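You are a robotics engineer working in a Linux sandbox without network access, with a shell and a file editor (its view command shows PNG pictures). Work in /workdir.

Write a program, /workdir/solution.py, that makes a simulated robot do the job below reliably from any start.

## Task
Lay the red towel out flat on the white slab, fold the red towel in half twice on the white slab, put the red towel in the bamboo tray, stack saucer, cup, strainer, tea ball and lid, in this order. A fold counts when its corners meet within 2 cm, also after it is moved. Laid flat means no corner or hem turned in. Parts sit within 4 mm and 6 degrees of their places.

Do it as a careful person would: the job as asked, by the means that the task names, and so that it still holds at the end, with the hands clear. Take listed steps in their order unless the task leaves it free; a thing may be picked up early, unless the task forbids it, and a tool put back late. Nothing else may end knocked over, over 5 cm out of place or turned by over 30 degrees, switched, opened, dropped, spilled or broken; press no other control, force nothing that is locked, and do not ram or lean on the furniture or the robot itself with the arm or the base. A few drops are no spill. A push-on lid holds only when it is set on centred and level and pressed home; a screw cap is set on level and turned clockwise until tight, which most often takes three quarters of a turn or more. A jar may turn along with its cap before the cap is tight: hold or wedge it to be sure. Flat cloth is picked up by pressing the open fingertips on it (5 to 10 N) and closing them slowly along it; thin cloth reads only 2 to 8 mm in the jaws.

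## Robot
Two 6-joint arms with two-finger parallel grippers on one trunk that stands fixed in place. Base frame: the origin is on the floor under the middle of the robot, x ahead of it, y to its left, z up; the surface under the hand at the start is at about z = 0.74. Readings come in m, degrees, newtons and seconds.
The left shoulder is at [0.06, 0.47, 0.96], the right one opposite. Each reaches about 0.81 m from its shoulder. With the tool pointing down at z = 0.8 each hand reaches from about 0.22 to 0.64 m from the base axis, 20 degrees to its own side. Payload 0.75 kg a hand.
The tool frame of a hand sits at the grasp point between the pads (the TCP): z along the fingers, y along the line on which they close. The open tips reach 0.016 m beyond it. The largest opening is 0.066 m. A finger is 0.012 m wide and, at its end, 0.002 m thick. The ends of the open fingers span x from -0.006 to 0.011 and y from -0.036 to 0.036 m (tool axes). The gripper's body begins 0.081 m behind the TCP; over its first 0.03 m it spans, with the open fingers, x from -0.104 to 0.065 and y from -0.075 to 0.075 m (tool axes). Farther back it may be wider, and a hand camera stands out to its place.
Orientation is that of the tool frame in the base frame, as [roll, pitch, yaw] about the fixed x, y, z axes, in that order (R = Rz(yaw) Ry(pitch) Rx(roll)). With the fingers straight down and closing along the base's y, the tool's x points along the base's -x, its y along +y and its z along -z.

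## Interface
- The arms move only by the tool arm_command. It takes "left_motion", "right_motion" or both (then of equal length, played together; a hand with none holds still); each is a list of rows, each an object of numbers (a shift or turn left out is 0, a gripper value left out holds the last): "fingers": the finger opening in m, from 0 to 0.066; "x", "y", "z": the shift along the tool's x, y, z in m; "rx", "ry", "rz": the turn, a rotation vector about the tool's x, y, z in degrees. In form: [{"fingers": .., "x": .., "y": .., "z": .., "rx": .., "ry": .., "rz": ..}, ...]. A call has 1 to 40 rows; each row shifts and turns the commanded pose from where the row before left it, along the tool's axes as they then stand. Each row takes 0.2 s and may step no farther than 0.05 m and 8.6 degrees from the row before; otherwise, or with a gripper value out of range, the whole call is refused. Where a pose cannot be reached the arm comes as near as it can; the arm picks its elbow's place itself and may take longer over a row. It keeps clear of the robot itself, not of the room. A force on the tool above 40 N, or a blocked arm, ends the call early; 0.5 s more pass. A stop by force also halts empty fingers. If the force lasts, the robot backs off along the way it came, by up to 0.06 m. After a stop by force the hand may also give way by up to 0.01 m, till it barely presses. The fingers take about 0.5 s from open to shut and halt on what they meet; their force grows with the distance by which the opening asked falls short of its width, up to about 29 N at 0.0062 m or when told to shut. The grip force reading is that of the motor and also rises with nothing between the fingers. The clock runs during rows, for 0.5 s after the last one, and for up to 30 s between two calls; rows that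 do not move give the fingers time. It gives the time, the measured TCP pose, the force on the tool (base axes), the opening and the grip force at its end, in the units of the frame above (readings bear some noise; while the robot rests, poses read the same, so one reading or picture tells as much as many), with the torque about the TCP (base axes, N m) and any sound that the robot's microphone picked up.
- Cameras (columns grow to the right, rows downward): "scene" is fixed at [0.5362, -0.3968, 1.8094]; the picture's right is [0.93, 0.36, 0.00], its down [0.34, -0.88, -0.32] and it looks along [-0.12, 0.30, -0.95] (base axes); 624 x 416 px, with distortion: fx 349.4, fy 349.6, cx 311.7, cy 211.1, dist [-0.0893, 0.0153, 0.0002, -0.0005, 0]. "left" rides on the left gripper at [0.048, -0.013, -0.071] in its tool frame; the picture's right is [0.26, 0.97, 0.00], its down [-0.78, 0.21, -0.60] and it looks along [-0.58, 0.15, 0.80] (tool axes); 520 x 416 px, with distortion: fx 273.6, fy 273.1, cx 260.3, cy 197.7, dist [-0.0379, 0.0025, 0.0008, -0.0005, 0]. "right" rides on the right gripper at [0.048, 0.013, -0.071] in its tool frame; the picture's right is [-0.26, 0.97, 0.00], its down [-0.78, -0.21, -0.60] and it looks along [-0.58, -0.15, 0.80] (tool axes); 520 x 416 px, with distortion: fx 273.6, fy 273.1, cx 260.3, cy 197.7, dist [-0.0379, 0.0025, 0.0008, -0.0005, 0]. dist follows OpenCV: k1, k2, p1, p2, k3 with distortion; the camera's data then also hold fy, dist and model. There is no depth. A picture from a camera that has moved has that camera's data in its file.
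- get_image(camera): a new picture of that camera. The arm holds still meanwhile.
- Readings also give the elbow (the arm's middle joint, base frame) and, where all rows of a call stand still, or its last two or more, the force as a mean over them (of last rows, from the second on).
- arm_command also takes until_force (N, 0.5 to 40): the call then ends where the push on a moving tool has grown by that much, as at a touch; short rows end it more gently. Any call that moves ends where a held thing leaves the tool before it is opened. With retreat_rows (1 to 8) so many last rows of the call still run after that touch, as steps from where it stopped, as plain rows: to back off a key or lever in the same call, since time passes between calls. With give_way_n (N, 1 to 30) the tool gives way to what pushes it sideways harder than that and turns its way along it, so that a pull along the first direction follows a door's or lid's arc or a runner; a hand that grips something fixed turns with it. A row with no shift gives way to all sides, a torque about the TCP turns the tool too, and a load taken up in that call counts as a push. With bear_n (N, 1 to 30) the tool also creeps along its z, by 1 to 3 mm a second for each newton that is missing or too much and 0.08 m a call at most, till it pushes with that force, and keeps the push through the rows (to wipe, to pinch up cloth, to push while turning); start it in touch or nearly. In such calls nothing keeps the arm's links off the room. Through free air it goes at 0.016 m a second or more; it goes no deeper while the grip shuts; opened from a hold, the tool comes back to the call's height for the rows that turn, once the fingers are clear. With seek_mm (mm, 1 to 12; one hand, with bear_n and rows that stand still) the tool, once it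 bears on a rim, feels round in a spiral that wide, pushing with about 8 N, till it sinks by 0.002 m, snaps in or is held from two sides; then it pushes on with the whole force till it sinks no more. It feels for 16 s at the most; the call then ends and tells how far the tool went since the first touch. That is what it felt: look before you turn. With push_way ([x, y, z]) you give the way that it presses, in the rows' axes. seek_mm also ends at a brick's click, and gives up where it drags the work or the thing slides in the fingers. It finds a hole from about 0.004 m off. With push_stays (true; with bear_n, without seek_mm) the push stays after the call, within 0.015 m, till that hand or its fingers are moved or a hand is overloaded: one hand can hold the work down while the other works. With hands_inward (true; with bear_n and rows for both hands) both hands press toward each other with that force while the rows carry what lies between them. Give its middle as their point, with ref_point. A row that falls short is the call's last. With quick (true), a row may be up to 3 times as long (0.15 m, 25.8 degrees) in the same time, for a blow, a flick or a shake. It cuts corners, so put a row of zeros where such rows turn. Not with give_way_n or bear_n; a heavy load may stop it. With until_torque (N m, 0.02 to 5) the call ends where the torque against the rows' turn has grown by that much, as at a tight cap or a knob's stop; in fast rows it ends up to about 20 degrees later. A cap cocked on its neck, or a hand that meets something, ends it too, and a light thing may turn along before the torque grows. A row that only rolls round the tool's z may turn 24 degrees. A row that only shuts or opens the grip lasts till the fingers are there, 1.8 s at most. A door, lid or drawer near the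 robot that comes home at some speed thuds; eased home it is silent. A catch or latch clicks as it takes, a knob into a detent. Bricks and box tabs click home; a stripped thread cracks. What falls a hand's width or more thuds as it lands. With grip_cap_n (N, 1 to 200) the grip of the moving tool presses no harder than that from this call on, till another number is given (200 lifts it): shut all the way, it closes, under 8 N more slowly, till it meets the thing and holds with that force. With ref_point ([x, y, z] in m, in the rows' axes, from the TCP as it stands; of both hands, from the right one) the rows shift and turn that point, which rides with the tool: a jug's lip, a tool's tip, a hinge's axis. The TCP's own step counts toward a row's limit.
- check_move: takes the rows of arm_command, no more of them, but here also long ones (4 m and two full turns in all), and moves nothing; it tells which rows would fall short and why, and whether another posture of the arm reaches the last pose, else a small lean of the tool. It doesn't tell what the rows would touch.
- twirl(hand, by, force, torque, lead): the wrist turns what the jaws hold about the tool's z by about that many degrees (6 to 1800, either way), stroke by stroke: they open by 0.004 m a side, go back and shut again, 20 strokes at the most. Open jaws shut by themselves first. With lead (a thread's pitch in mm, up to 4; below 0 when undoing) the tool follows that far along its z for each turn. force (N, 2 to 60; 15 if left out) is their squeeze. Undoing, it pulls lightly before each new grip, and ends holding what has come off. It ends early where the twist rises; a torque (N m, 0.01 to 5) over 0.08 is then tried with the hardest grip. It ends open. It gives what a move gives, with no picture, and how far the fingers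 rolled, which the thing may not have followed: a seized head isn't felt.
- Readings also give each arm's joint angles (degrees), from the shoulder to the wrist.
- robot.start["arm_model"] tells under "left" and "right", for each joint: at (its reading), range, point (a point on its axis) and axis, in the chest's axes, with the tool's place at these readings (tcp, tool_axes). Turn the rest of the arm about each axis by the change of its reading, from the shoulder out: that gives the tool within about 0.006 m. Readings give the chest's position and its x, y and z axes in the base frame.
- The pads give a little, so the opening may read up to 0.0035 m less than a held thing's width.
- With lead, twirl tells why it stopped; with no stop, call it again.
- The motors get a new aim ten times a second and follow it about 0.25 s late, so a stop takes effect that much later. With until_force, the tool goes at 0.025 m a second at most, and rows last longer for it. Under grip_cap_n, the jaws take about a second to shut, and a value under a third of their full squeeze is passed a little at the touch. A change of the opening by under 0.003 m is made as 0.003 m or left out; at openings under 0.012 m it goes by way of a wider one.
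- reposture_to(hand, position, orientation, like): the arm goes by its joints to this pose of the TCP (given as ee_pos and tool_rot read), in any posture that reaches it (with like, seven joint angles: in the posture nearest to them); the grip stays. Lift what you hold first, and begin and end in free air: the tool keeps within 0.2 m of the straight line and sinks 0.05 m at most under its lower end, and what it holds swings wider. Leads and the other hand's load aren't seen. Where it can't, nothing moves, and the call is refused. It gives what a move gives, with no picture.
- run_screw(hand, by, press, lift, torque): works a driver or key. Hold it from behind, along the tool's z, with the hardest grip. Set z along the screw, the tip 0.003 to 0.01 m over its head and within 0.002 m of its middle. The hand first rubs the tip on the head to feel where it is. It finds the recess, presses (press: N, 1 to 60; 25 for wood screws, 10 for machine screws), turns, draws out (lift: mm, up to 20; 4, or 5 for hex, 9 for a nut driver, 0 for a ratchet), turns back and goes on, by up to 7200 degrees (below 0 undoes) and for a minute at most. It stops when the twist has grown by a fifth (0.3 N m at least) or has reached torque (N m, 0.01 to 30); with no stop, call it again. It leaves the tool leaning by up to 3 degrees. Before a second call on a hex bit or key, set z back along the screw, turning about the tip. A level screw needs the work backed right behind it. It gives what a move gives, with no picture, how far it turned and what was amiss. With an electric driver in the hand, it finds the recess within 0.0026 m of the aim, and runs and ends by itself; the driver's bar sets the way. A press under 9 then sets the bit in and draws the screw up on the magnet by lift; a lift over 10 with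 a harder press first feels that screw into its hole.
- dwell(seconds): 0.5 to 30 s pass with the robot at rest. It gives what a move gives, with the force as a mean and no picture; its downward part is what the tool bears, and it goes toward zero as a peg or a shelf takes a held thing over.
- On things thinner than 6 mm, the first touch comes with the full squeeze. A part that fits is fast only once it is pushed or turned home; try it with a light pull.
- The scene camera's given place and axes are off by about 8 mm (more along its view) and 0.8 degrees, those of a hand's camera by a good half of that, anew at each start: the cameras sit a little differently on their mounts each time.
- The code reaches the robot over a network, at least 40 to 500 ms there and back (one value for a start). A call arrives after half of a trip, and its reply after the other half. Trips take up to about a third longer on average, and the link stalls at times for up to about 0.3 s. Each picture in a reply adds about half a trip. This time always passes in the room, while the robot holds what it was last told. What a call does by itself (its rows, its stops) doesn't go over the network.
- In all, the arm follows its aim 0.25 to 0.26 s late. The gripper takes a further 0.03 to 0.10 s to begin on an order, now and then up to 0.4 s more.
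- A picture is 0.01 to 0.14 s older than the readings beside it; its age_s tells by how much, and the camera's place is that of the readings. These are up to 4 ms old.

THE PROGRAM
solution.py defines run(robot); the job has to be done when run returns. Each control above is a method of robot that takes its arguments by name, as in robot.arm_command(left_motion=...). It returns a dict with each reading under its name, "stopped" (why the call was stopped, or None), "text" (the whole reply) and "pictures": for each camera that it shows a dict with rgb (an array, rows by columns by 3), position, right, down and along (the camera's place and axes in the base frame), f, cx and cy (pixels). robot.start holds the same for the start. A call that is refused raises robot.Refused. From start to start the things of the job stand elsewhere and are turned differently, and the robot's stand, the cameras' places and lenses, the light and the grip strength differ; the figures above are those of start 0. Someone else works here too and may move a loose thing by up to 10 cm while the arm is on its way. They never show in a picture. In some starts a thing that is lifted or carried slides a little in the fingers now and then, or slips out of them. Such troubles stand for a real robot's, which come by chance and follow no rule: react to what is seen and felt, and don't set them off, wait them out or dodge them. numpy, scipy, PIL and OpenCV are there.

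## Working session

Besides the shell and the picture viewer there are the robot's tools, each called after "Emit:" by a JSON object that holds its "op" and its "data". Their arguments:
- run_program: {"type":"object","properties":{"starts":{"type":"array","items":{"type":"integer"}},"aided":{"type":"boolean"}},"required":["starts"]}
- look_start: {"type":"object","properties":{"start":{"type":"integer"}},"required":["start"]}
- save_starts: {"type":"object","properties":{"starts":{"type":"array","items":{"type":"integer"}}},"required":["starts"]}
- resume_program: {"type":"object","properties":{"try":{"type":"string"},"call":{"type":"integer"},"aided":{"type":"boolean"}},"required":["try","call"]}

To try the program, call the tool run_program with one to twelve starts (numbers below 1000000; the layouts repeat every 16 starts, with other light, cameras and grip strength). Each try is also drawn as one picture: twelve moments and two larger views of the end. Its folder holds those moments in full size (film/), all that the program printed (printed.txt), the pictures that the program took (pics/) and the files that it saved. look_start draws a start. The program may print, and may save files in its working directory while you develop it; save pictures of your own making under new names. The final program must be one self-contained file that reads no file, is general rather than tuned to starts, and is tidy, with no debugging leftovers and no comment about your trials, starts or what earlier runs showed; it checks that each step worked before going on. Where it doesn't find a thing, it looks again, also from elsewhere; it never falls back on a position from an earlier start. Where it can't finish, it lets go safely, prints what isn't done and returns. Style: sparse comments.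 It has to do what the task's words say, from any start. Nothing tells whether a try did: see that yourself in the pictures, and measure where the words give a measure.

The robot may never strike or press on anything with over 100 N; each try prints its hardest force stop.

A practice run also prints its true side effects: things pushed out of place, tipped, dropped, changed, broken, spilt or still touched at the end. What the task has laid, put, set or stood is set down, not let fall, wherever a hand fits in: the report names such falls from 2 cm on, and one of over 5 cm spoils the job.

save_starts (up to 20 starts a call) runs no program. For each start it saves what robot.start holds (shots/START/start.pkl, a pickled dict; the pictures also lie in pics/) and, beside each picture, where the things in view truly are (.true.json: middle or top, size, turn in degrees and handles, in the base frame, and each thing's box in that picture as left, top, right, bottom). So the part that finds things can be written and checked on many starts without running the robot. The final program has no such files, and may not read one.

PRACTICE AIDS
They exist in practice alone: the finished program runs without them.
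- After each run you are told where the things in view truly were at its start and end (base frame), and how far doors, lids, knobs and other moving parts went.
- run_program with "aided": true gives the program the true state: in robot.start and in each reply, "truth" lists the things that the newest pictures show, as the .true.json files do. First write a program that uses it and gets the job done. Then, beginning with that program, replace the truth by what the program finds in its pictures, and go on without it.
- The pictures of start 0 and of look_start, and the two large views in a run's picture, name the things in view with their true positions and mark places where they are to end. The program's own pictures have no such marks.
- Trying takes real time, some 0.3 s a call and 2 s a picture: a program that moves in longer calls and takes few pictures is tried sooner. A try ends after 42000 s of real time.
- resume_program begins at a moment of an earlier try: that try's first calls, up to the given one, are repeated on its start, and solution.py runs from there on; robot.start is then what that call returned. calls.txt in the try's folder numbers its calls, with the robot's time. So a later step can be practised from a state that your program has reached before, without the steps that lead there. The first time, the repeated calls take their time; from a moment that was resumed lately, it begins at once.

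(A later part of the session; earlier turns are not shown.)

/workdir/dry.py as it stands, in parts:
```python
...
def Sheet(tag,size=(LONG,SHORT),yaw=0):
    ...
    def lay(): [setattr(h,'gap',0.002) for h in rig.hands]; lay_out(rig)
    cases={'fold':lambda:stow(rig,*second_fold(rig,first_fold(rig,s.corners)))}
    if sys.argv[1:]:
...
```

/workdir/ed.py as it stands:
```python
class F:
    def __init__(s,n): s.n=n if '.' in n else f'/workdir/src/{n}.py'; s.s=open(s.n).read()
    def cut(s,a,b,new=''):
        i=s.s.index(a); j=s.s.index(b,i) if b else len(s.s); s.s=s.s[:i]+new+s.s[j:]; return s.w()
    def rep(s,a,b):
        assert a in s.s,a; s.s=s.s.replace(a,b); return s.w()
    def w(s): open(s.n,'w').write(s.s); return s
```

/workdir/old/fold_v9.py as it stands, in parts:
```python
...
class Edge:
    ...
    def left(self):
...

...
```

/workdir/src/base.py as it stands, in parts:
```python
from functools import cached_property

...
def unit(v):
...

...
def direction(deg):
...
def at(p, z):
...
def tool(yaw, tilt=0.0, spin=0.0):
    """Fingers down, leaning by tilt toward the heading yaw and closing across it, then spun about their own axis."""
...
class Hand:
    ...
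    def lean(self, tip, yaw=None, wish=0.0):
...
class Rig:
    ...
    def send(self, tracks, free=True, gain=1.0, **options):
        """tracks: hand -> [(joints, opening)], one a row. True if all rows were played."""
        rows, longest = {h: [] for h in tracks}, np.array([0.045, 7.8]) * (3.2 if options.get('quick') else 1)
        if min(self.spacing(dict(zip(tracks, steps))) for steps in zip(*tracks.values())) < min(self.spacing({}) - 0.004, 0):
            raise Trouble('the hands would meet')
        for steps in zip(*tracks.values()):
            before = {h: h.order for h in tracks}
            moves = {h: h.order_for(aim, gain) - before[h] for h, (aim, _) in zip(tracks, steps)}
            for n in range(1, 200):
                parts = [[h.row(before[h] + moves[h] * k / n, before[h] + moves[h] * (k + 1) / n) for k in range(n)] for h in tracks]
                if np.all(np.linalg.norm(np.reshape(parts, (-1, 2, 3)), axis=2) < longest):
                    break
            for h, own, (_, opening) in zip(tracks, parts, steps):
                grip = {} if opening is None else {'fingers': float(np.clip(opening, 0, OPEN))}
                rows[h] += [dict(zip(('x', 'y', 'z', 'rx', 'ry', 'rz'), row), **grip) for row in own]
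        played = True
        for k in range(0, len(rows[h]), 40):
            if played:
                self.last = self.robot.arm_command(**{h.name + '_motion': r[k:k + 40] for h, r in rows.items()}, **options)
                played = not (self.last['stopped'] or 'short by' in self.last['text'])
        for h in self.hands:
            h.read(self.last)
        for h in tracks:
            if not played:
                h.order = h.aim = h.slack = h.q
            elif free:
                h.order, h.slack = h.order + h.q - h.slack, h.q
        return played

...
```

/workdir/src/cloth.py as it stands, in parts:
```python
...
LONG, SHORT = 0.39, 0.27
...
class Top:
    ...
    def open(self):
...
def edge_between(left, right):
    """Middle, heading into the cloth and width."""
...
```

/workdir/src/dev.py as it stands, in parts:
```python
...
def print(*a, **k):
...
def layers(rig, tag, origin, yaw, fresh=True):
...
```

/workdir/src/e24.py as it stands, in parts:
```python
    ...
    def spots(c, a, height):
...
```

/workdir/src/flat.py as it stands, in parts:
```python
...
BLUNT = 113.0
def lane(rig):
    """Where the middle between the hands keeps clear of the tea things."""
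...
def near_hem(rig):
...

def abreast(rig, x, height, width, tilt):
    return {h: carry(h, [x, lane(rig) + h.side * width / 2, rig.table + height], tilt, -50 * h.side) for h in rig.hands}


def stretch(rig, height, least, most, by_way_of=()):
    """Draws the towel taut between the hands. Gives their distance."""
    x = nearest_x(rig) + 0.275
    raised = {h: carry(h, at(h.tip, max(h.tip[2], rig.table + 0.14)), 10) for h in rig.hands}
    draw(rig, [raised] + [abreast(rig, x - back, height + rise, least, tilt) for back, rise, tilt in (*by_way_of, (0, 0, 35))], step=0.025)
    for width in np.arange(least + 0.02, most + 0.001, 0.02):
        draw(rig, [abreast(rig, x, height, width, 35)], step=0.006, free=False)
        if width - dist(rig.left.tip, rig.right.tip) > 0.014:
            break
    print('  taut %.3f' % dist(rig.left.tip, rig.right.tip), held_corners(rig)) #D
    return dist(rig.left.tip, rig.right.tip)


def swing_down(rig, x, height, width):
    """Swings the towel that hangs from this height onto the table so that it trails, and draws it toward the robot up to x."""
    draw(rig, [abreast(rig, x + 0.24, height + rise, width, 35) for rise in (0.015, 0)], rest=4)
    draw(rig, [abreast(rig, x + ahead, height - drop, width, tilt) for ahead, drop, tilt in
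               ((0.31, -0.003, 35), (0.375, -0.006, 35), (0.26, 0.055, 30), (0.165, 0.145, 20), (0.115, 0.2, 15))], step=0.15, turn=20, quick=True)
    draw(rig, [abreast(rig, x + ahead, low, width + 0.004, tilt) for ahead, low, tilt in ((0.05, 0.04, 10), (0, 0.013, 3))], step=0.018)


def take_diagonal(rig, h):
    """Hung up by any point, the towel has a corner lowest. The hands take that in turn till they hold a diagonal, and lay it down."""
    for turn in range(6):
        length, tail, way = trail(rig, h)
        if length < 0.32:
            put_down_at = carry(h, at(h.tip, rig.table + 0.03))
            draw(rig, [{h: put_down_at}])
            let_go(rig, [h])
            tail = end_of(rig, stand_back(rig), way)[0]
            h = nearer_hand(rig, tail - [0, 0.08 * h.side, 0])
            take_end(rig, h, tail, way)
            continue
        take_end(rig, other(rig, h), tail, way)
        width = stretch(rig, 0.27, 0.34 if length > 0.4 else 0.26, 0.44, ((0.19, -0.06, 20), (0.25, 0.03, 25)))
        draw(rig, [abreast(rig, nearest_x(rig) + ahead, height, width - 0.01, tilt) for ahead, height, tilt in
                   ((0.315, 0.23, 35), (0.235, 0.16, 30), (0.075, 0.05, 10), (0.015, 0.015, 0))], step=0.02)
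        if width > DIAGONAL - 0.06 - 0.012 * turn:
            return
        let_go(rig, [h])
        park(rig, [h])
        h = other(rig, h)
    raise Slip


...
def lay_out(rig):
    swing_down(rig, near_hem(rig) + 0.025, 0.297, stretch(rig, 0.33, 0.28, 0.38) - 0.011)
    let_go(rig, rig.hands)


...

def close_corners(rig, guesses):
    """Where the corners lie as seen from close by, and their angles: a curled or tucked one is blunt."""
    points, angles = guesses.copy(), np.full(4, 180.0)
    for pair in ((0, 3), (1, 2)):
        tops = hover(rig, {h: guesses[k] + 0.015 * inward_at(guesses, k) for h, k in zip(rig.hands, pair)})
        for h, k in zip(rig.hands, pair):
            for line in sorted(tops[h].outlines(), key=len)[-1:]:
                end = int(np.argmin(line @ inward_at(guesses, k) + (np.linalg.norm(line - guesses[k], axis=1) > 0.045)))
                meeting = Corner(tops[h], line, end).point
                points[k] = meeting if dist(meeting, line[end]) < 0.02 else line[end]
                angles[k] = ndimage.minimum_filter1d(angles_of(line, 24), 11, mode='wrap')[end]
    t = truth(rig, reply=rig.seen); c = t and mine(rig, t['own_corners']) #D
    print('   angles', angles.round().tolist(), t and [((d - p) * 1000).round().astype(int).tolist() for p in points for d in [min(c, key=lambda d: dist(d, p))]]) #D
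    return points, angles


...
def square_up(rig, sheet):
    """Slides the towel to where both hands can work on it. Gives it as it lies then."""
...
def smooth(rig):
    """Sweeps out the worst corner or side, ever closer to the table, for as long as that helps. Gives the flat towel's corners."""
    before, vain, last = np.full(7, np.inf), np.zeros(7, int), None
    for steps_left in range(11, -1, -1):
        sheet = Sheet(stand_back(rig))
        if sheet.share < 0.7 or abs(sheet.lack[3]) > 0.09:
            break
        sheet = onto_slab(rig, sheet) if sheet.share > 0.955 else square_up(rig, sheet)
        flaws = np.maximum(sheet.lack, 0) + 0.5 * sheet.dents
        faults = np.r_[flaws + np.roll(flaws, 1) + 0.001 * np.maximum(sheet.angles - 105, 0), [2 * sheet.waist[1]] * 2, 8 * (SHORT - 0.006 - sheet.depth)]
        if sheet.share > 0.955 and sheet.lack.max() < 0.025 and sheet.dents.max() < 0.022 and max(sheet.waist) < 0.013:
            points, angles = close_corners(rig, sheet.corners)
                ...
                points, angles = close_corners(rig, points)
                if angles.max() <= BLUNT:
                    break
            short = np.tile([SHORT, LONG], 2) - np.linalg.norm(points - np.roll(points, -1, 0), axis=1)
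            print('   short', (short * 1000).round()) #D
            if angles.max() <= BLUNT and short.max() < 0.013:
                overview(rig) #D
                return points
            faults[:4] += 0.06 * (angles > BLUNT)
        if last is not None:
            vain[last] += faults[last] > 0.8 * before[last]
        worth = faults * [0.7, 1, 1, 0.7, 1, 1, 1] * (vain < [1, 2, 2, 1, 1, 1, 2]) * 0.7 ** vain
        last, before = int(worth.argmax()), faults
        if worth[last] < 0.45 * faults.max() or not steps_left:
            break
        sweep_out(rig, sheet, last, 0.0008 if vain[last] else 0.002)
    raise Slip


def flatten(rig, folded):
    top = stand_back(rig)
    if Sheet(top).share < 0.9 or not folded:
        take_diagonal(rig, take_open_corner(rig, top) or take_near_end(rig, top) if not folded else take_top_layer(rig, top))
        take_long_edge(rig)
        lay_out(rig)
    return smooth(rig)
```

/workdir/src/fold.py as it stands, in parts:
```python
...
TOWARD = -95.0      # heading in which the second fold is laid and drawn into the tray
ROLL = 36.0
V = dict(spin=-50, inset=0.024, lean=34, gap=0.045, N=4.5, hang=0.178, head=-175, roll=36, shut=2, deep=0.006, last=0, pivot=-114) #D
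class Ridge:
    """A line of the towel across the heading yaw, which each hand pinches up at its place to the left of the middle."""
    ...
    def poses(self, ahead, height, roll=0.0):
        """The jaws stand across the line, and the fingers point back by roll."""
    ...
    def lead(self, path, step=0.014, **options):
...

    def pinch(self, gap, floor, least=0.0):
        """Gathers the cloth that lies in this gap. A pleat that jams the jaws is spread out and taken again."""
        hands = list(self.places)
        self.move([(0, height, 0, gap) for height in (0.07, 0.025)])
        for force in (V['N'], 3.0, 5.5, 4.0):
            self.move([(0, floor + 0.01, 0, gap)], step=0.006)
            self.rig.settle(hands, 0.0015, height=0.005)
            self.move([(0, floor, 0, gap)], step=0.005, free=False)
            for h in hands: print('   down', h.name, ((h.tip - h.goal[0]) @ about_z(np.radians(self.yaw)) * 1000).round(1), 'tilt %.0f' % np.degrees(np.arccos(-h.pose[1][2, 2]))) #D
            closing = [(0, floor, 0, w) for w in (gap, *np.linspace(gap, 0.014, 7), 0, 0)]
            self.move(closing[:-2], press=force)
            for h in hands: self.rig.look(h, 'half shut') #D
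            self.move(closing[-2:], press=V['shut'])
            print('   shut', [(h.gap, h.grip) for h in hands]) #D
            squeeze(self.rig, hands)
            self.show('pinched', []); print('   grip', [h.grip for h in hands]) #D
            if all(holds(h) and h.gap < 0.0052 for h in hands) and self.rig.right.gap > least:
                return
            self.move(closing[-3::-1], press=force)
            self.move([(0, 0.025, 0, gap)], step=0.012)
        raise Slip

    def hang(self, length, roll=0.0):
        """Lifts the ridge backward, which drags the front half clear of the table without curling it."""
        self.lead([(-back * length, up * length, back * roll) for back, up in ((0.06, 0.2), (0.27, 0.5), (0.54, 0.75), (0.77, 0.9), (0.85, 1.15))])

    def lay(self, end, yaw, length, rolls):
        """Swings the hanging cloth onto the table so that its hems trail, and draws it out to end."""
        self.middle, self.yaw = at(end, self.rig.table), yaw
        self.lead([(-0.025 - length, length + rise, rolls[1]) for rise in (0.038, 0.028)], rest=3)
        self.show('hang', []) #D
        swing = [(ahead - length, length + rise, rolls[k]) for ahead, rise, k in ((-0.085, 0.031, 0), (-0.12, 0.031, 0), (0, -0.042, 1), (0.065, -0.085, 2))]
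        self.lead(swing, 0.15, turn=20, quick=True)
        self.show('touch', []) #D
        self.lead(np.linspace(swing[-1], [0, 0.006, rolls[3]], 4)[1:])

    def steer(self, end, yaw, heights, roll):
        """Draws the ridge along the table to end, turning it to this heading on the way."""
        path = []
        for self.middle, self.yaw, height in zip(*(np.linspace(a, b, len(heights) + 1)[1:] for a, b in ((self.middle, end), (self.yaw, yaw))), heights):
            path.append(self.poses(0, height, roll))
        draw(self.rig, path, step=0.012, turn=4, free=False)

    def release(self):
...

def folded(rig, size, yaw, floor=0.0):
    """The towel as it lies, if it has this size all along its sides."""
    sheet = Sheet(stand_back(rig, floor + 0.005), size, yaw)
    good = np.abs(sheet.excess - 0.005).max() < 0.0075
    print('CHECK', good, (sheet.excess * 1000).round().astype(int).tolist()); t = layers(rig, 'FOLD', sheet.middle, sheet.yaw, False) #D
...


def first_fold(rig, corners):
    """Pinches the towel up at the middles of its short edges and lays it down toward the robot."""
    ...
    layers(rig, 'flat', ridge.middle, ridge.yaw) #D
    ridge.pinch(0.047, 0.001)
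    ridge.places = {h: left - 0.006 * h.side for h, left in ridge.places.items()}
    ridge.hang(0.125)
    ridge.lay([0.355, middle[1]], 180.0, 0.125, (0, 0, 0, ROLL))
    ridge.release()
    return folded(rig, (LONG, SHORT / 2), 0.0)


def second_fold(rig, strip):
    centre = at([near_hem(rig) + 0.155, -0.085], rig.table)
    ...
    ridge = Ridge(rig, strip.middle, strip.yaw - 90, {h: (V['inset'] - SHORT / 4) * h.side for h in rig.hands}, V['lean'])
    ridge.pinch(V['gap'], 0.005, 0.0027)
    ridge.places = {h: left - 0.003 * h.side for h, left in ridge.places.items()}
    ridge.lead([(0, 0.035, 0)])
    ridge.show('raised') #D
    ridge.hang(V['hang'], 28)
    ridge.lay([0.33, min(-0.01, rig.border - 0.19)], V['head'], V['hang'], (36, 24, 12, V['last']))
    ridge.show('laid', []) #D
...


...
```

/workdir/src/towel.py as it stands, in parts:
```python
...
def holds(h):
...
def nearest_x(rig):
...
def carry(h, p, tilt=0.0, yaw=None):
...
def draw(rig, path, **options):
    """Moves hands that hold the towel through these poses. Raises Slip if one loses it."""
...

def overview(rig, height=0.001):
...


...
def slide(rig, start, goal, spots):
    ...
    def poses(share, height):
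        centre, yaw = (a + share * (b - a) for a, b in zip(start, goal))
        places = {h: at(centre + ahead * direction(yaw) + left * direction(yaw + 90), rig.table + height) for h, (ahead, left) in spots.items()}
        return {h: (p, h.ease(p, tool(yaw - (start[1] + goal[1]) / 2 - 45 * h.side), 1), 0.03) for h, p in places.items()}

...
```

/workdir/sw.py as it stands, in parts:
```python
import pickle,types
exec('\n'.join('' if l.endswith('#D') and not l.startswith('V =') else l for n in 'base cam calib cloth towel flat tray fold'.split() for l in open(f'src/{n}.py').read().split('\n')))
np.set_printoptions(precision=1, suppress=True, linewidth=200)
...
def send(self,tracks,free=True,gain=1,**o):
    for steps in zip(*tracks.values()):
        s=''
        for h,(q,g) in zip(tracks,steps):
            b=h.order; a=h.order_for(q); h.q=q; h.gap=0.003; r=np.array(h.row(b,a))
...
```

View /workdir/v/m.png

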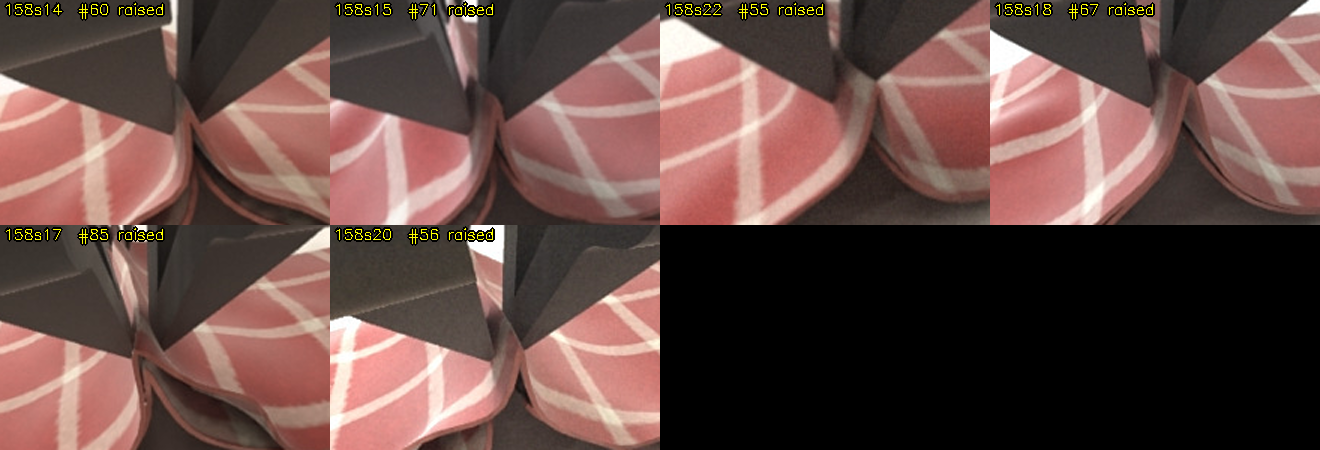

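```bash
cd /workdir && cp src/fold.py old/fold_v15.py && cp src/flat.py old/flat_158.py && python3 - <<'E'
from ed import F
f=F('fold'); t=F('towel'); g=F('flat')
t.rep("def overview(rig",'''def fling(rig, poses, length, leans, low):
    """Lays hanging cloth down, so fast at first that it streams behind and lands with its hem trailing.

    poses gives the hands' poses for a way ahead of where they end, a height and a lean."""
    back, height = -0.125 - 0.9 * length, 0.012 + 1.12 * length
    swing = [(back + 0.12, height - 0.058, leans[1]), (back + 0.215, 0.84 * length - 0.063, leans[2])]
    draw(rig, [poses(back, height + rise, leans[0]) for rise in (0.01, 0)], step=0.02, rest=3)
    layers(rig, 'hang', rig.left.tip / 2 + rig.right.tip / 2, 180) #D
    t = rig.last['clock'] #D
    draw(rig, [poses(*point) for point in swing], step=0.15, turn=25, quick=True)
    print('   flung %.1f' % (rig.last['clock'] - t)); layers(rig, 'touch', rig.left.tip / 2 + rig.right.tip / 2, 180) #D
    draw(rig, [poses(*point) for point in np.linspace(swing[1], [0, low, leans[3]], 4)[1:]], step=0.016)


def overview(rig''')
t.rep("""        places = {h: at(centre + ahead * direction(yaw) + left * direction(yaw + 90), rig.table + height) for h, (ahead, left) in spots.items()}""",
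"""        taut = 1 + 0.04 * share * (len(spots) - 1)
        places = {h: at(centre + ahead * direction(yaw) + taut * left * direction(yaw + 90), rig.table + height) for h, (ahead, left) in spots.items()}""")
F('base').rep("np.array([0.045, 7.8]) * (3.2 if","np.array([0.045, 7.8]) * (3.28 if")
g.cut("def swing_down(","def take_diagonal(")
g.cut("        draw(rig, [abreast(rig, nearest_x(rig) + ahead","        if width > DIAG","        fling(rig, partial(abreast, rig, width - 0.01, nearest_x(rig) + 0.015), 0.23, (45, 25, 12, 0), 0.015)\n")
g.rep("def abreast(rig, x, height, width, tilt):\n    return {h: carry(h, [x, lane","def abreast(rig, width, x, ahead, height, tilt):\n    return {h: carry(h, [x - ahead, lane")
g.rep("abreast(rig, x - back, height + rise, least, tilt) for back, rise","abreast(rig, least, x, ahead, height + rise, tilt) for ahead, rise")
g.rep("abreast(rig, x, height, width, 35)","abreast(rig, width, x, 0, height, 35)")
g.rep("    swing_down(rig, near_hem(rig) + 0.025, 0.297, stretch(rig, 0.33, 0.28, 0.38) - 0.011)\n","    width = stretch(rig, 0.33, 0.28, 0.38)\n    fling(rig, partial(abreast, rig, width - 0.009, near_hem(rig) + 0.025), 0.255, (58, 36, 25, 3), 0.013)\n")
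F('base').rep("import cached_property","import cached_property, partial")
f.cut("        self.lead([(-0.025 - length","    def steer(","        fling(self.rig, self.poses, length, rolls, 0.006)\n\n")
f.rep('''        """Swings the hanging cloth onto the table so that its hems trail, and draws it out to end."""\n''','')
f.rep("0.125, (0, 0, 0, ROLL))","0.12, (45, 30, 25, ROLL))").rep("V['head'], V['hang'], (36, 24, 12, V['last'])","V['head'], 0.188, (50, 31, 18, V['last'])")
f.rep("ridge.hang(0.125)","ridge.hang(0.125, 30)")
f.rep("def pinch(self, gap, floor, least=0.0):\n        \"\"\"Gathers the cloth that lies in this gap. A pleat that jams the jaws is spread out and taken again.","def pinch(self, gap, floor, least=0.0007):\n        \"\"\"Gathers the cloth that lies in this gap, and gives its thickness. A pleat that is too thin or jams the jaws is spread out and taken again.")
f.rep("""            if all(holds(h) and h.gap < 0.0052 for h in hands) and self.rig.right.gap > least:
                return
""","""            if all(least < h.gap < 0.0052 for h in hands):
                return min(h.gap for h in hands)
""")
f.rep("    def hang(self,",'''    def tighten(self, by):
        self.places = {h: left - by * h.side for h, left in self.places.items()}

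    def hang(self,''')
f.rep("    ridge.pinch(0.047, 0.001)\n    ridge.places = {h: left - 0.006 * h.side for h, left in ridge.places.items()}\n","    pleat = ridge.pinch(0.047, 0.001)\n    ridge.tighten(0.006)\n")
f.rep("return folded(rig, (LONG, SHORT / 2), 0.0)","return folded(rig, (LONG, SHORT / 2), 0.0), pleat").rep("def second_fold(rig, strip):","def second_fold(rig, strip, pleat):")
f.rep("0.005, 0.0027)\n    ridge.places = {h: left - 0.003 * h.side for h, left in ridge.places.items()}\n","0.005, 1.35 * min(pleat, 0.0024))\n    ridge.tighten(0.003)\n    ridge.tools = {h: tool(90 * h.side, 36) for h in rig.hands}\n")
i=f.s.index('ROLL = 36.0'); j=f.s.index('def folded('); block=f.s[i:j]
f.s=f.s[:i]+'\n\n'+f.s[j:]; f.w()
open('src/ridge.py','w').write("\n\n# ---------------------------------------------------------------- lifting the towel by a line\n\n"+block.rstrip()+"\n")
g.rep("            faults[:4] += 0.06 * (angles > BLUNT)\n","            if np.any((angles > BLUNT) & (vain >= patience)[:4]):\n                break\n            faults[:4] += 0.06 * (angles > BLUNT)\n")
g.rep("(vain < [1, 2, 2, 1, 1, 1, 2])","(vain < patience)")
g.rep("    before, vain, last = np.full(7, np.inf), np.zeros(7, int), None\n    for steps_left in range(11, -1, -1):","    before, vain, patience, last = np.full(7, np.inf), np.zeros(7, int), [1, 2, 2, 1, 1, 1, 2], None\n    for steps_left in range(9, -1, -1):")
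g.rep("if worth[last] < 0.45 * faults.max() or not steps_left:","if worth[last] < 0.45 * faults.max() or vain.sum() > 3 or not steps_left:")
g.rep("0.0008 if vain[last] else 0.002)\n    raise Slip\n",'''0.0008 if vain[last] else 0.002)


def turn_over(rig):
    """Lays the towel out anew by its far hem. Pleats fall out, and what was tucked under comes to lie on top."""
    sheet = Sheet(stand_back(rig))
    if sheet.share < 0.66 or abs(sheet.lack[3]) > 0.07:
        raise Slip
    points = close_corners(rig, square_up(rig, sheet).corners, [(0, 3)])[0]
    middle, yaw, width = edge_between(*(points[k] + 0.034 * unit(points[j] - points[k]) for k, j in ((0, 1), (3, 2))))
    ridge = Ridge(rig, middle, yaw + 180, {h: (0.027 - width / 2) * h.side for h in rig.hands})
    print('TURN') #D
    ridge.pinch(0.047, 0.001)
    ridge.tighten(0.006)
    ridge.lead([(0, 0.04, 0), (-0.03, 0.15, 20), (-0.06, 0.25, 40)], 0.022)
    ridge.lay([near_hem(rig) + 0.04, lane(rig)], 180.0, 0.23, (52, 31, 20, ROLL))
    ridge.release()
''')
g.rep("def close_corners(rig, guesses):","def close_corners(rig, guesses, pairs=((0, 3), (1, 2))):").rep("for pair in ((0, 3), (1, 2)):","for pair in pairs:")
g.rep("Gives the flat towel's corners.","Gives the flat towel's corners, or None.")
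g.rep("    return smooth(rig)\n","""    for turns_left in range(3, -1, -1):
        corners = smooth(rig)
        if corners is not None:
            return corners
        if turns_left:
            turn_over(rig)
    raise Slip
""")
for n in ('dry.py','sw.py','lib.py'): F(n).rep('towel flat','towel ridge flat')
d=F('dry.py'); d.rep("second_fold(rig,first_fold(rig,s.corners))","second_fold(rig,first_fold(rig,s.corners)[0],0.002))),'turn':lambda:(NOW.update(slid=(c+[0.02,0,0],5)),turn_over(rig)")
d.rep("    for steps in zip(*tracks.values()):\n","    for steps in zip(*tracks.values()):\n        if o.get('quick'): print(st[-2].name[:4],'%.0f'%max(np.degrees(np.abs(q-h.q).max()) for h,(q,g) in zip(tracks,steps)),end=' ')\n")
E
sed -n '/^def smooth/,/^def turn_over/p' src/flat.py; python3 dry.py; python3 dry.py 1
```

```text
def smooth(rig):
    """Sweeps out the worst corner or side, ever closer to the table, for as long as that helps. Gives the flat towel's corners, or None."""
    before, vain, patience, last = np.full(7, np.inf), np.zeros(7, int), [1, 2, 2, 1, 1, 1, 2], None
    for steps_left in range(9, -1, -1):
        sheet = Sheet(stand_back(rig))
        if sheet.share < 0.7 or abs(sheet.lack[3]) > 0.09:
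            break
        sheet = onto_slab(rig, sheet) if sheet.share > 0.955 else square_up(rig, sheet)
        flaws = np.maximum(sheet.lack, 0) + 0.5 * sheet.dents
        faults = np.r_[flaws + np.roll(flaws, 1) + 0.001 * np.maximum(sheet.angles - 105, 0), [2 * sheet.waist[1]] * 2, 8 * (SHORT - 0.006 - sheet.depth)]
        if sheet.share > 0.955 and sheet.lack.max() < 0.025 and sheet.dents.max() < 0.022 and max(sheet.waist) < 0.013:
            points, angles = close_corners(rig, sheet.corners)
            for _ in range(3):
                if angles[[0, 3]].max() > BLUNT or angles.max() > 138:
                    break
                iron(rig, points)
                points, angles = close_corners(rig, points)
                if angles.max() <= BLUNT:
                    break
            short = np.tile([SHORT, LONG], 2) - np.linalg.norm(points - np.roll(points, -1, 0), axis=1)
            print('   short', (short * 1000).round()) #D
            if angles.max() <= BLUNT and short.max() < 0.013:
                overview(rig) #D
                return points
            if np.any((angles > BLUNT) & (vain >= patience)[:4]):
                break
            faults[:4] += 0.06 * (angles > BLUNT)
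        if last is not None:
            vain[last] += faults[last] > 0.8 * before[last]
        worth = faults * [0.7, 1, 1, 0.7, 1, 1, 1] * (vain < patience) * 0.7 ** vain
        last, before = int(worth.argmax()), faults
        if worth[last] < 0.45 * faults.max() or vain.sum() > 3 or not steps_left:
            break
        sweep_out(rig, sheet, last, 0.0008 if vain[last] else 0.002)


def turn_over(rig):  File "/workdir/dry.py", line 48
    cases={'fold':lambda:stow(rig,*second_fold(rig,first_fold(rig,s.corners)[0],0.002))),'turn':lambda:(NOW.update(slid=(c+[0.02,0,0],5)),turn_over(rig))}
                                                                                       ^
SyntaxError: closing parenthesis ')' does not match opening parenthesis '{'
  File "/workdir/dry.py", line 48
    cases={'fold':lambda:stow(rig,*second_fold(rig,first_fold(rig,s.corners)[0],0.002))),'turn':lambda:(NOW.update(slid=(c+[0.02,0,0],5)),turn_over(rig))}
                                                                                       ^
SyntaxError: closing parenthesis ')' does not match opening parenthesis '{'
```

```bash
cd /workdir && sed -n 1,200p dry.py && wc -l src/*.py | tail -40 && cat mk.sh
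```

```text
import pickle,sys,traceback,types
SRC=list('' if l.endswith('#D') and not l.startswith('V =') else l for n in 'base cam calib cloth towel ridge flat tray fold'.split() for l in open(f'src/{n}.py').read().split('\n')); exec('\n'.join(SRC))
start=pickle.load(open('shots/0/start.pkl','rb'))
W={}; NOW={}
def send(self,tracks,free=True,gain=1,**o):
    st=[f for f in traceback.extract_stack() if f.name not in('send','go','draw','<module>','lead','settle','move_jaws','<lambda>')]
    key=NOW['case']+' '+'/'.join(f.name for f in st[-2:])+' '+SRC[st[-1].lineno-1].strip()[:44]*(st[-1].filename=='<string>') if st else ''; w=W.setdefault(key,[1,99,1,1,0])
    for steps in zip(*tracks.values()):
        if o.get('quick'): print(st[-2].name[:4],'%.0f'%max(np.degrees(np.abs(q-h.q).max()) for h,(q,g) in zip(tracks,steps)),end=' ')
        for h,(q,g) in zip(tracks,steps):
            h.q=h.aim=h.order=h.slack=q
            if g is not None: h.gap=max(g,0.003)
        B=[h.balls(*h.pose,h.gap) for h in self.hands]
        w[0]=min(w[0],space(*B)); w[1]=min([w[1]]+[np.degrees(min((h.q-LOW).min(),(HIGH-h.q).min())) for h in tracks])
        for c,r in B:
            w[2]=min(w[2],(np.hypot(np.maximum(c[:,0]-0.185,0),np.maximum(c[:,2]-0.833,0))-r).min()); w[3]=min(w[3],(c[:,2]-r)[np.r_[:14,22]].min()-0.74)
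        w[4]=max([w[4]]+[np.degrees(np.arccos(min(-h.pose[1][2,2],1))) for h in tracks])
    return True
squeeze=lambda *a:None; Rig.send=send; Hand.pushing=lambda s,q,f:q
Rig.fingers=lambda s,hs,o,**k:[setattr(h,'gap',o) for h in hs]
Rig.look=lambda *a:None
def fake(c,yaw,size=(LONG,SHORT),waist=(0,0)):
    k=np.array([at(c,0.74)+a*size[1]/2*direction(yaw)+b*size[0]/2*direction(yaw+90) for a,b in((1,1),(-1,1),(-1,-1),(1,-1))])
    return types.SimpleNamespace(corners=k,middle=k.mean(0),depth=size[1]-waist[0],yaw=yaw,share=1,lack=np.zeros(4),waist=waist,lines=[((a+b)/2,unit(b-a)) for a,b in zip(k,np.roll(k,-1,0))])
see_corner=lambda rig,h,guess,*a:guess
def see_end(rig,c,ends,r): NOW['end']=edge_between(*ends); return ends
see_edge=lambda *a:0.0
hang_length=(lambda f:lambda rig,h:(rig.go({other(rig,h): carry(other(rig,h), [0.36, 0.4 * -h.side, rig.table + 0.24], 35, 100 * h.side)}),NOW['len'])[1])(0)
_slide=slide
def slide(rig,a,b,s): NOW['slid']=b; _slide(rig,a,b,s)
def stand_back(rig,z=0): park(rig); return sys._getframe(1).f_code.co_name
def Sheet(tag,size=(LONG,SHORT),yaw=0):
    if size==(LONG,SHORT): return fake(*NOW['slid'],size)
    return fake(*NOW['slid'],size) if yaw==V['spin'] else fake([0.402,lane(rig)],0,size)
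def folded(rig,size,yaw,z=0): park(rig); return Sheet('',size,yaw)
Top=lambda *a:types.SimpleNamespace(outlines=lambda:[])
find_corners=lambda t:[]
end_of=lambda rig,top,way:(NOW['guess'],-way)
_te=take_end
def take_end(rig,h,g,w): NOW['guess']=g; _te(rig,h,g,w)
find_tray=lambda rig:(rig.go({rig.right: (*carry(rig.right, aside(rig)[0] + [-0.08, 0, 0.33], 0, 0), OPEN)}),aside(rig))[1]
for sx,sy,b in ((0.448,-0.02,0.24),(0.448,0.03,0.145),(0.448,0.08,0.2),(0.498,-0.07,0.23),(0.498,0.08,0.24)):
    rig=Rig(types.SimpleNamespace(start=start)); rig.slab=np.array([sx,sy,0.74]); rig.border=sy+b; NOW['case']=''; park(rig); W.clear(); print('==',sx,sy,b)
    c=np.array([near_hem(rig)+0.135,lane(rig),0.74]); s=fake(c,0); L,R=rig.hands
    def held(h): pinch(rig,{h:straddling(rig,h,c-[0.1,0,0],direction(0))}); return h
    def diag(h,l): NOW['len']=l; NOW['guess']=c-[0.05,0,0]; take_diagonal(rig,held(h))
    def lay(): [setattr(h,'gap',0.002) for h in rig.hands]; lay_out(rig)
    cases={'fold':lambda:stow(rig,*second_fold(rig,first_fold(rig,s.corners)[0],0.002))),'turn':lambda:(NOW.update(slid=(c+[0.02,0,0],5)),turn_over(rig))}
    if sys.argv[1:]:
        cases={**{'hem%d%s'%(k,'L'*(w>0)):lambda k=k,w=w:sweep_out(rig,fake(c,0,waist=(w,0)),k,0.002) for k in range(7) for w in (0,0.04)},'close':lambda:close_corners(rig,s.corners),'iron':lambda:iron(rig,s.corners),
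          'square':lambda:square_up(rig,fake(c,20)),'diagL':lambda:diag(L,0.44),'diagR':lambda:diag(R,0.33),'lay':lay,
          **{'pull%d'%a:lambda a=a:pull(rig,fake(c-0.04*direction(a),0),0.04*direction(a)) for a in range(0,360,45)}}
    for NOW['case'],f in cases.items():
        try: f()
        except (Trouble,Slip): print(NOW['case'],traceback.format_exc()[-300:])
        rig.go({h:(at(h.tip,max(h.tip[2],0.88)),None,OPEN) for h in rig.hands}); park(rig)
    for k,w in W.items():
        if w[0]<0.012 or w[1]<0.3 or w[2]<0.012 or w[3]<0.02 or w[4]>66: print('  %-75s apart %.0f joint %.1f stand %.0f low %.0f tilt %.0f'%(k,w[0]*1e3,w[1],w[2]*1e3,w[3]*1e3,w[4]))
    18 src/e4.py
     7 src/e40.py
    10 src/e41.py
    24 src/e42.py
    17 src/e43.py
    37 src/e44.py
    15 src/e45.py
     7 src/e46.py
    26 src/e47.py
    38 src/e48.py
     7 src/e49.py
    44 src/e5.py
    21 src/e50.py
    28 src/e51.py
    31 src/e52.py
    34 src/e53.py
     8 src/e54.py
    25 src/e55.py
    46 src/e56.py
    13 src/e57.py
    23 src/e58.py
     9 src/e59.py
    53 src/e6.py
     9 src/e60.py
    18 src/e61.py
    22 src/e7.py
    35 src/e8.py
     8 src/e9.py
   340 src/flat.py
    72 src/fold.py
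   173 src/fold_old.py
    20 src/main.py
   181 src/parts.py
    87 src/ridge.py
   304 src/tea.py
   311 src/tea_roll.py
   161 src/towel.py
    74 src/tray.py
    73 src/x.py
  4008 total
#!/bin/bash
cd /workdir; f=""; for n in "$@"; do f="$f src/$n.py"; done; cat $f > solution.py; python3 -m py_compile solution.py && date
```

```bash
cd /workdir && cat src/towel.py
```

```text
# ---------------------------------------------------------------- handling the towel

BITE = 0.022        # how far inside a corner the fingers close


def holds(h):
    return 0.0007 < h.gap < 0.016


def other(rig, h):
    return rig.right if h is rig.left else rig.left


def nearer_hand(rig, p):
    return min(rig.hands, key=lambda h: dist(h.shoulder, p))


def nearest_x(rig):
    return max(rig.slab[0] - 0.2, 0.245)


def has_room(rig, points):
    """Whether a hand there keeps clear of the robot's stand and the tea things."""
    return (points[..., 0] > nearest_x(rig) - 0.015) & (points[..., 1] < rig.border - 0.03)


def carry(h, p, tilt=0.0, yaw=None):
    p = np.array(p, float)
    return p, h.lean(p, yaw, tilt)


def draw(rig, path, **options):
    """Moves hands that hold the towel through these poses. Raises Slip if one loses it."""
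    for _ in range(3):
        played = rig.go({h: [poses[h] for poses in path] for h in path[0]}, **options)
        if not all(holds(h) for h in path[0]):
            print('   SLIP', [(h.gap, h.tip) for h in path[0]]) #D
            raise Slip
        if played:
            break
        path = path[int(np.argmin([sum(np.linalg.norm(h.tip - poses[h][0]) for h in poses) for poses in path])):]


def fling(rig, poses, length, leans, low):
    """Lays hanging cloth down, so fast at first that it streams behind and lands with its hem trailing.

    poses gives the hands' poses for a way ahead of where they end, a height and a lean."""
    back, height = -0.125 - 0.9 * length, 0.012 + 1.12 * length
    swing = [(back + 0.12, height - 0.058, leans[1]), (back + 0.215, 0.84 * length - 0.063, leans[2])]
    draw(rig, [poses(back, height + rise, leans[0]) for rise in (0.01, 0)], step=0.02, rest=3)
    layers(rig, 'hang', rig.left.tip / 2 + rig.right.tip / 2, 180) #D
    t = rig.last['clock'] #D
    draw(rig, [poses(*point) for point in swing], step=0.15, turn=25, quick=True)
    print('   flung %.1f' % (rig.last['clock'] - t)); layers(rig, 'touch', rig.left.tip / 2 + rig.right.tip / 2, 180) #D
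    draw(rig, [poses(*point) for point in np.linspace(swing[1], [0, low, leans[3]], 4)[1:]], step=0.016)


def overview(rig, height=0.001):
    top = Top(rig.look(), rig.slab + [0, -0.1, height], 0.56, 0.002)
    if not top.cloth.any():
        raise Trouble('the towel was not found')
    return top


def stand_back(rig, height=0.001):
    """An overview with the hands out of the way. Notes how far the tea things reach onto the slab."""
    park(rig)
    top = overview(rig, height)
    dark = (top.rgb[..., 0] < 0.6) & top.seen & ~top.shaped(top.cloth, cv2.MORPH_DILATE, 0.012)
    slab = cv2.fillConvexPoly(np.zeros(dark.shape, np.uint8), top.pixels(rectangle(rig.slab, rig.slab_yaw, SLAB, 0)).astype(np.int32), 1)
    patches, count = ndimage.label(top.shaped(dark & (slab > 0), cv2.MORPH_OPEN, 0.014))
    spans = [top.places(np.argwhere(patches == k + 1)[:, ::-1])[:, 1] - rig.slab[1] for k in range(count)]
    rig.border = rig.slab[1] + max(min([0.24] + [y.min() for y in spans if y.max() > 0.235]), 0.12)
    return top


def facing(h, p, distance=0.12):
    """A pose from which the open fingers point at p."""
    tools = [tool(h.bearing(p), tilt) for tilt in sorted(range(-40, 60, 2), key=abs)]
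    R = next((R for R in tools if h.reaches(p - distance * R[:, 2], R, 4)), None)
    if R is None:
        raise Slip
    return p - distance * R[:, 2], R, OPEN


def hover(rig, spots):
    """A close view of each hand's spot."""
    rig.go({h: facing(h, at(p, rig.table)) for h, p in spots.items()})
    return {h: Top(rig.look(h), at(p, rig.table + 0.001), 0.15, 0.001) for h, p in spots.items()}


def squeeze(rig, hands):
    """Jaws that meet soft cloth early stop with little force; shut anew, they press it flat."""
    for _ in range(2):
        weak = [h for h in hands if holds(h) and h.grip < 12]
        if weak:
            rig.go({h: (None, None, h.gap + 0.003) for h in weak}, free=False)
            rig.go({h: (None, None, 0) for h in weak}, rest=1, free=False)


def pinch(rig, poses, force=1.0):
    """Gathers the cloth with the fingertips on the table, and eases off to shut them."""
    rig.go({h: [(p + 0.05 * UP, R, OPEN), (p + 0.012 * UP, R)] for h, (p, R) in poses.items()})
    rig.settle(poses, 0.002)
    rig.go({h: (p - 0.002 * UP, R) for h, (p, R) in poses.items()}, step=0.005, free=False)
    down = {h: h.aim for h in poses}
    e1 = {h: h.tip - poses[h][0] for h in poses} #D
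    for _ in range(3):
        rows = int(max(h.gap for h in poses) / 0.009) + 1
        if rig.send({h: [(h.pushing(down[h], -force * UP), w) for w in [None, *np.linspace(h.gap, 0.014, rows + 1)[1:]]] for h in poses}, free=False):
            break
    for _ in range(3):
        if rig.send({h: [(down[h], 0)] * 2 for h in poses}, free=False):
            break
    g0 = {h: (h.gap, h.grip) for h in poses} #D
    squeeze(rig, poses)
    for h in poses: print('  pinch', h.name, poses[h][0][:2], 'tilt %.0f' % np.degrees(np.arccos(-poses[h][1][2, 2])), 'down', (e1[h] * 1000).round(1), 'shut', ((h.tip - poses[h][0]) * 1000).round(1), 'gap', h.gap, h.grip, g0[h], 't', rig.last['clock']) #D
    return all(holds(h) for h in poses)


def let_go(rig, hands):
    rig.go({h: [(None, None, max(h.gap, 0.012)), (None, None, max(h.gap, 0.024)), (h.tip + 0.05 * UP,),
                (*carry(h, at(h.tip, max(h.tip[2] + 0.05, rig.table + 0.12))), OPEN)] for h in hands}, step=0.02)


def put_down(rig):
    """Draws what the hands hold down onto the table and lets go."""
    holding = [h for h in rig.hands if holds(h)]
    for hands in [h for h in rig.hands if h not in holding], holding:
        if hands and hands is holding and hands[0].tip[2] > rig.table + 0.04:
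            middle = np.mean([h.tip for h in hands], 0)
            end = at([0.3 if middle[0] > 0.42 else 0.5, 0.06 * sum(h.side for h in hands) - 0.02], rig.table + 0.03)
            rig.go({h: (h.tip + end - middle,) for h in hands}, step=0.02, free=False)
        if hands:
            rig.fingers(hands, 0.03)
            rig.go({h: (at(h.tip, max(h.tip[2], rig.table + 0.14)),) for h in hands})
            park(rig, hands)


def slide(rig, start, goal, spots):
    """Moves the towel from start to goal (centre, heading) under fingertips pressed on each hand's spot (ahead, left)."""
    def poses(share, height):
        centre, yaw = (a + share * (b - a) for a, b in zip(start, goal))
        taut = 1 + 0.04 * share * (len(spots) - 1)
        places = {h: at(centre + ahead * direction(yaw) + taut * left * direction(yaw + 90), rig.table + height) for h, (ahead, left) in spots.items()}
        return {h: (p, h.ease(p, tool(yaw - (start[1] + goal[1]) / 2 - 45 * h.side), 1), 0.03) for h, p in places.items()}

    for height in (0.08, 0.015):
        rig.go(poses(0, height))
    rig.go(poses(0, -0.004), step=0.006, free=False)
    rig.go({h: [poses(share, -0.004)[h] for share in (0.33, 0.67, 1)] for h in spots}, step=0.01, free=False)
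    rig.go(poses(1, 0.06), step=0.015)


def pull(rig, sheet, shift):
    """Draws the spread towel along the table by its leading side. Gives it as it lies then."""
    centre, spot = sheet.corners.mean(0), unit(at(shift, 0)) * [0.07, 0.15, 0]
    slide(rig, (centre, 0.0), (centre + shift + 0.008 * unit(shift), 0.0), {nearer_hand(rig, centre + spot + shift): spot[:2]})
    return Sheet(stand_back(rig))
```

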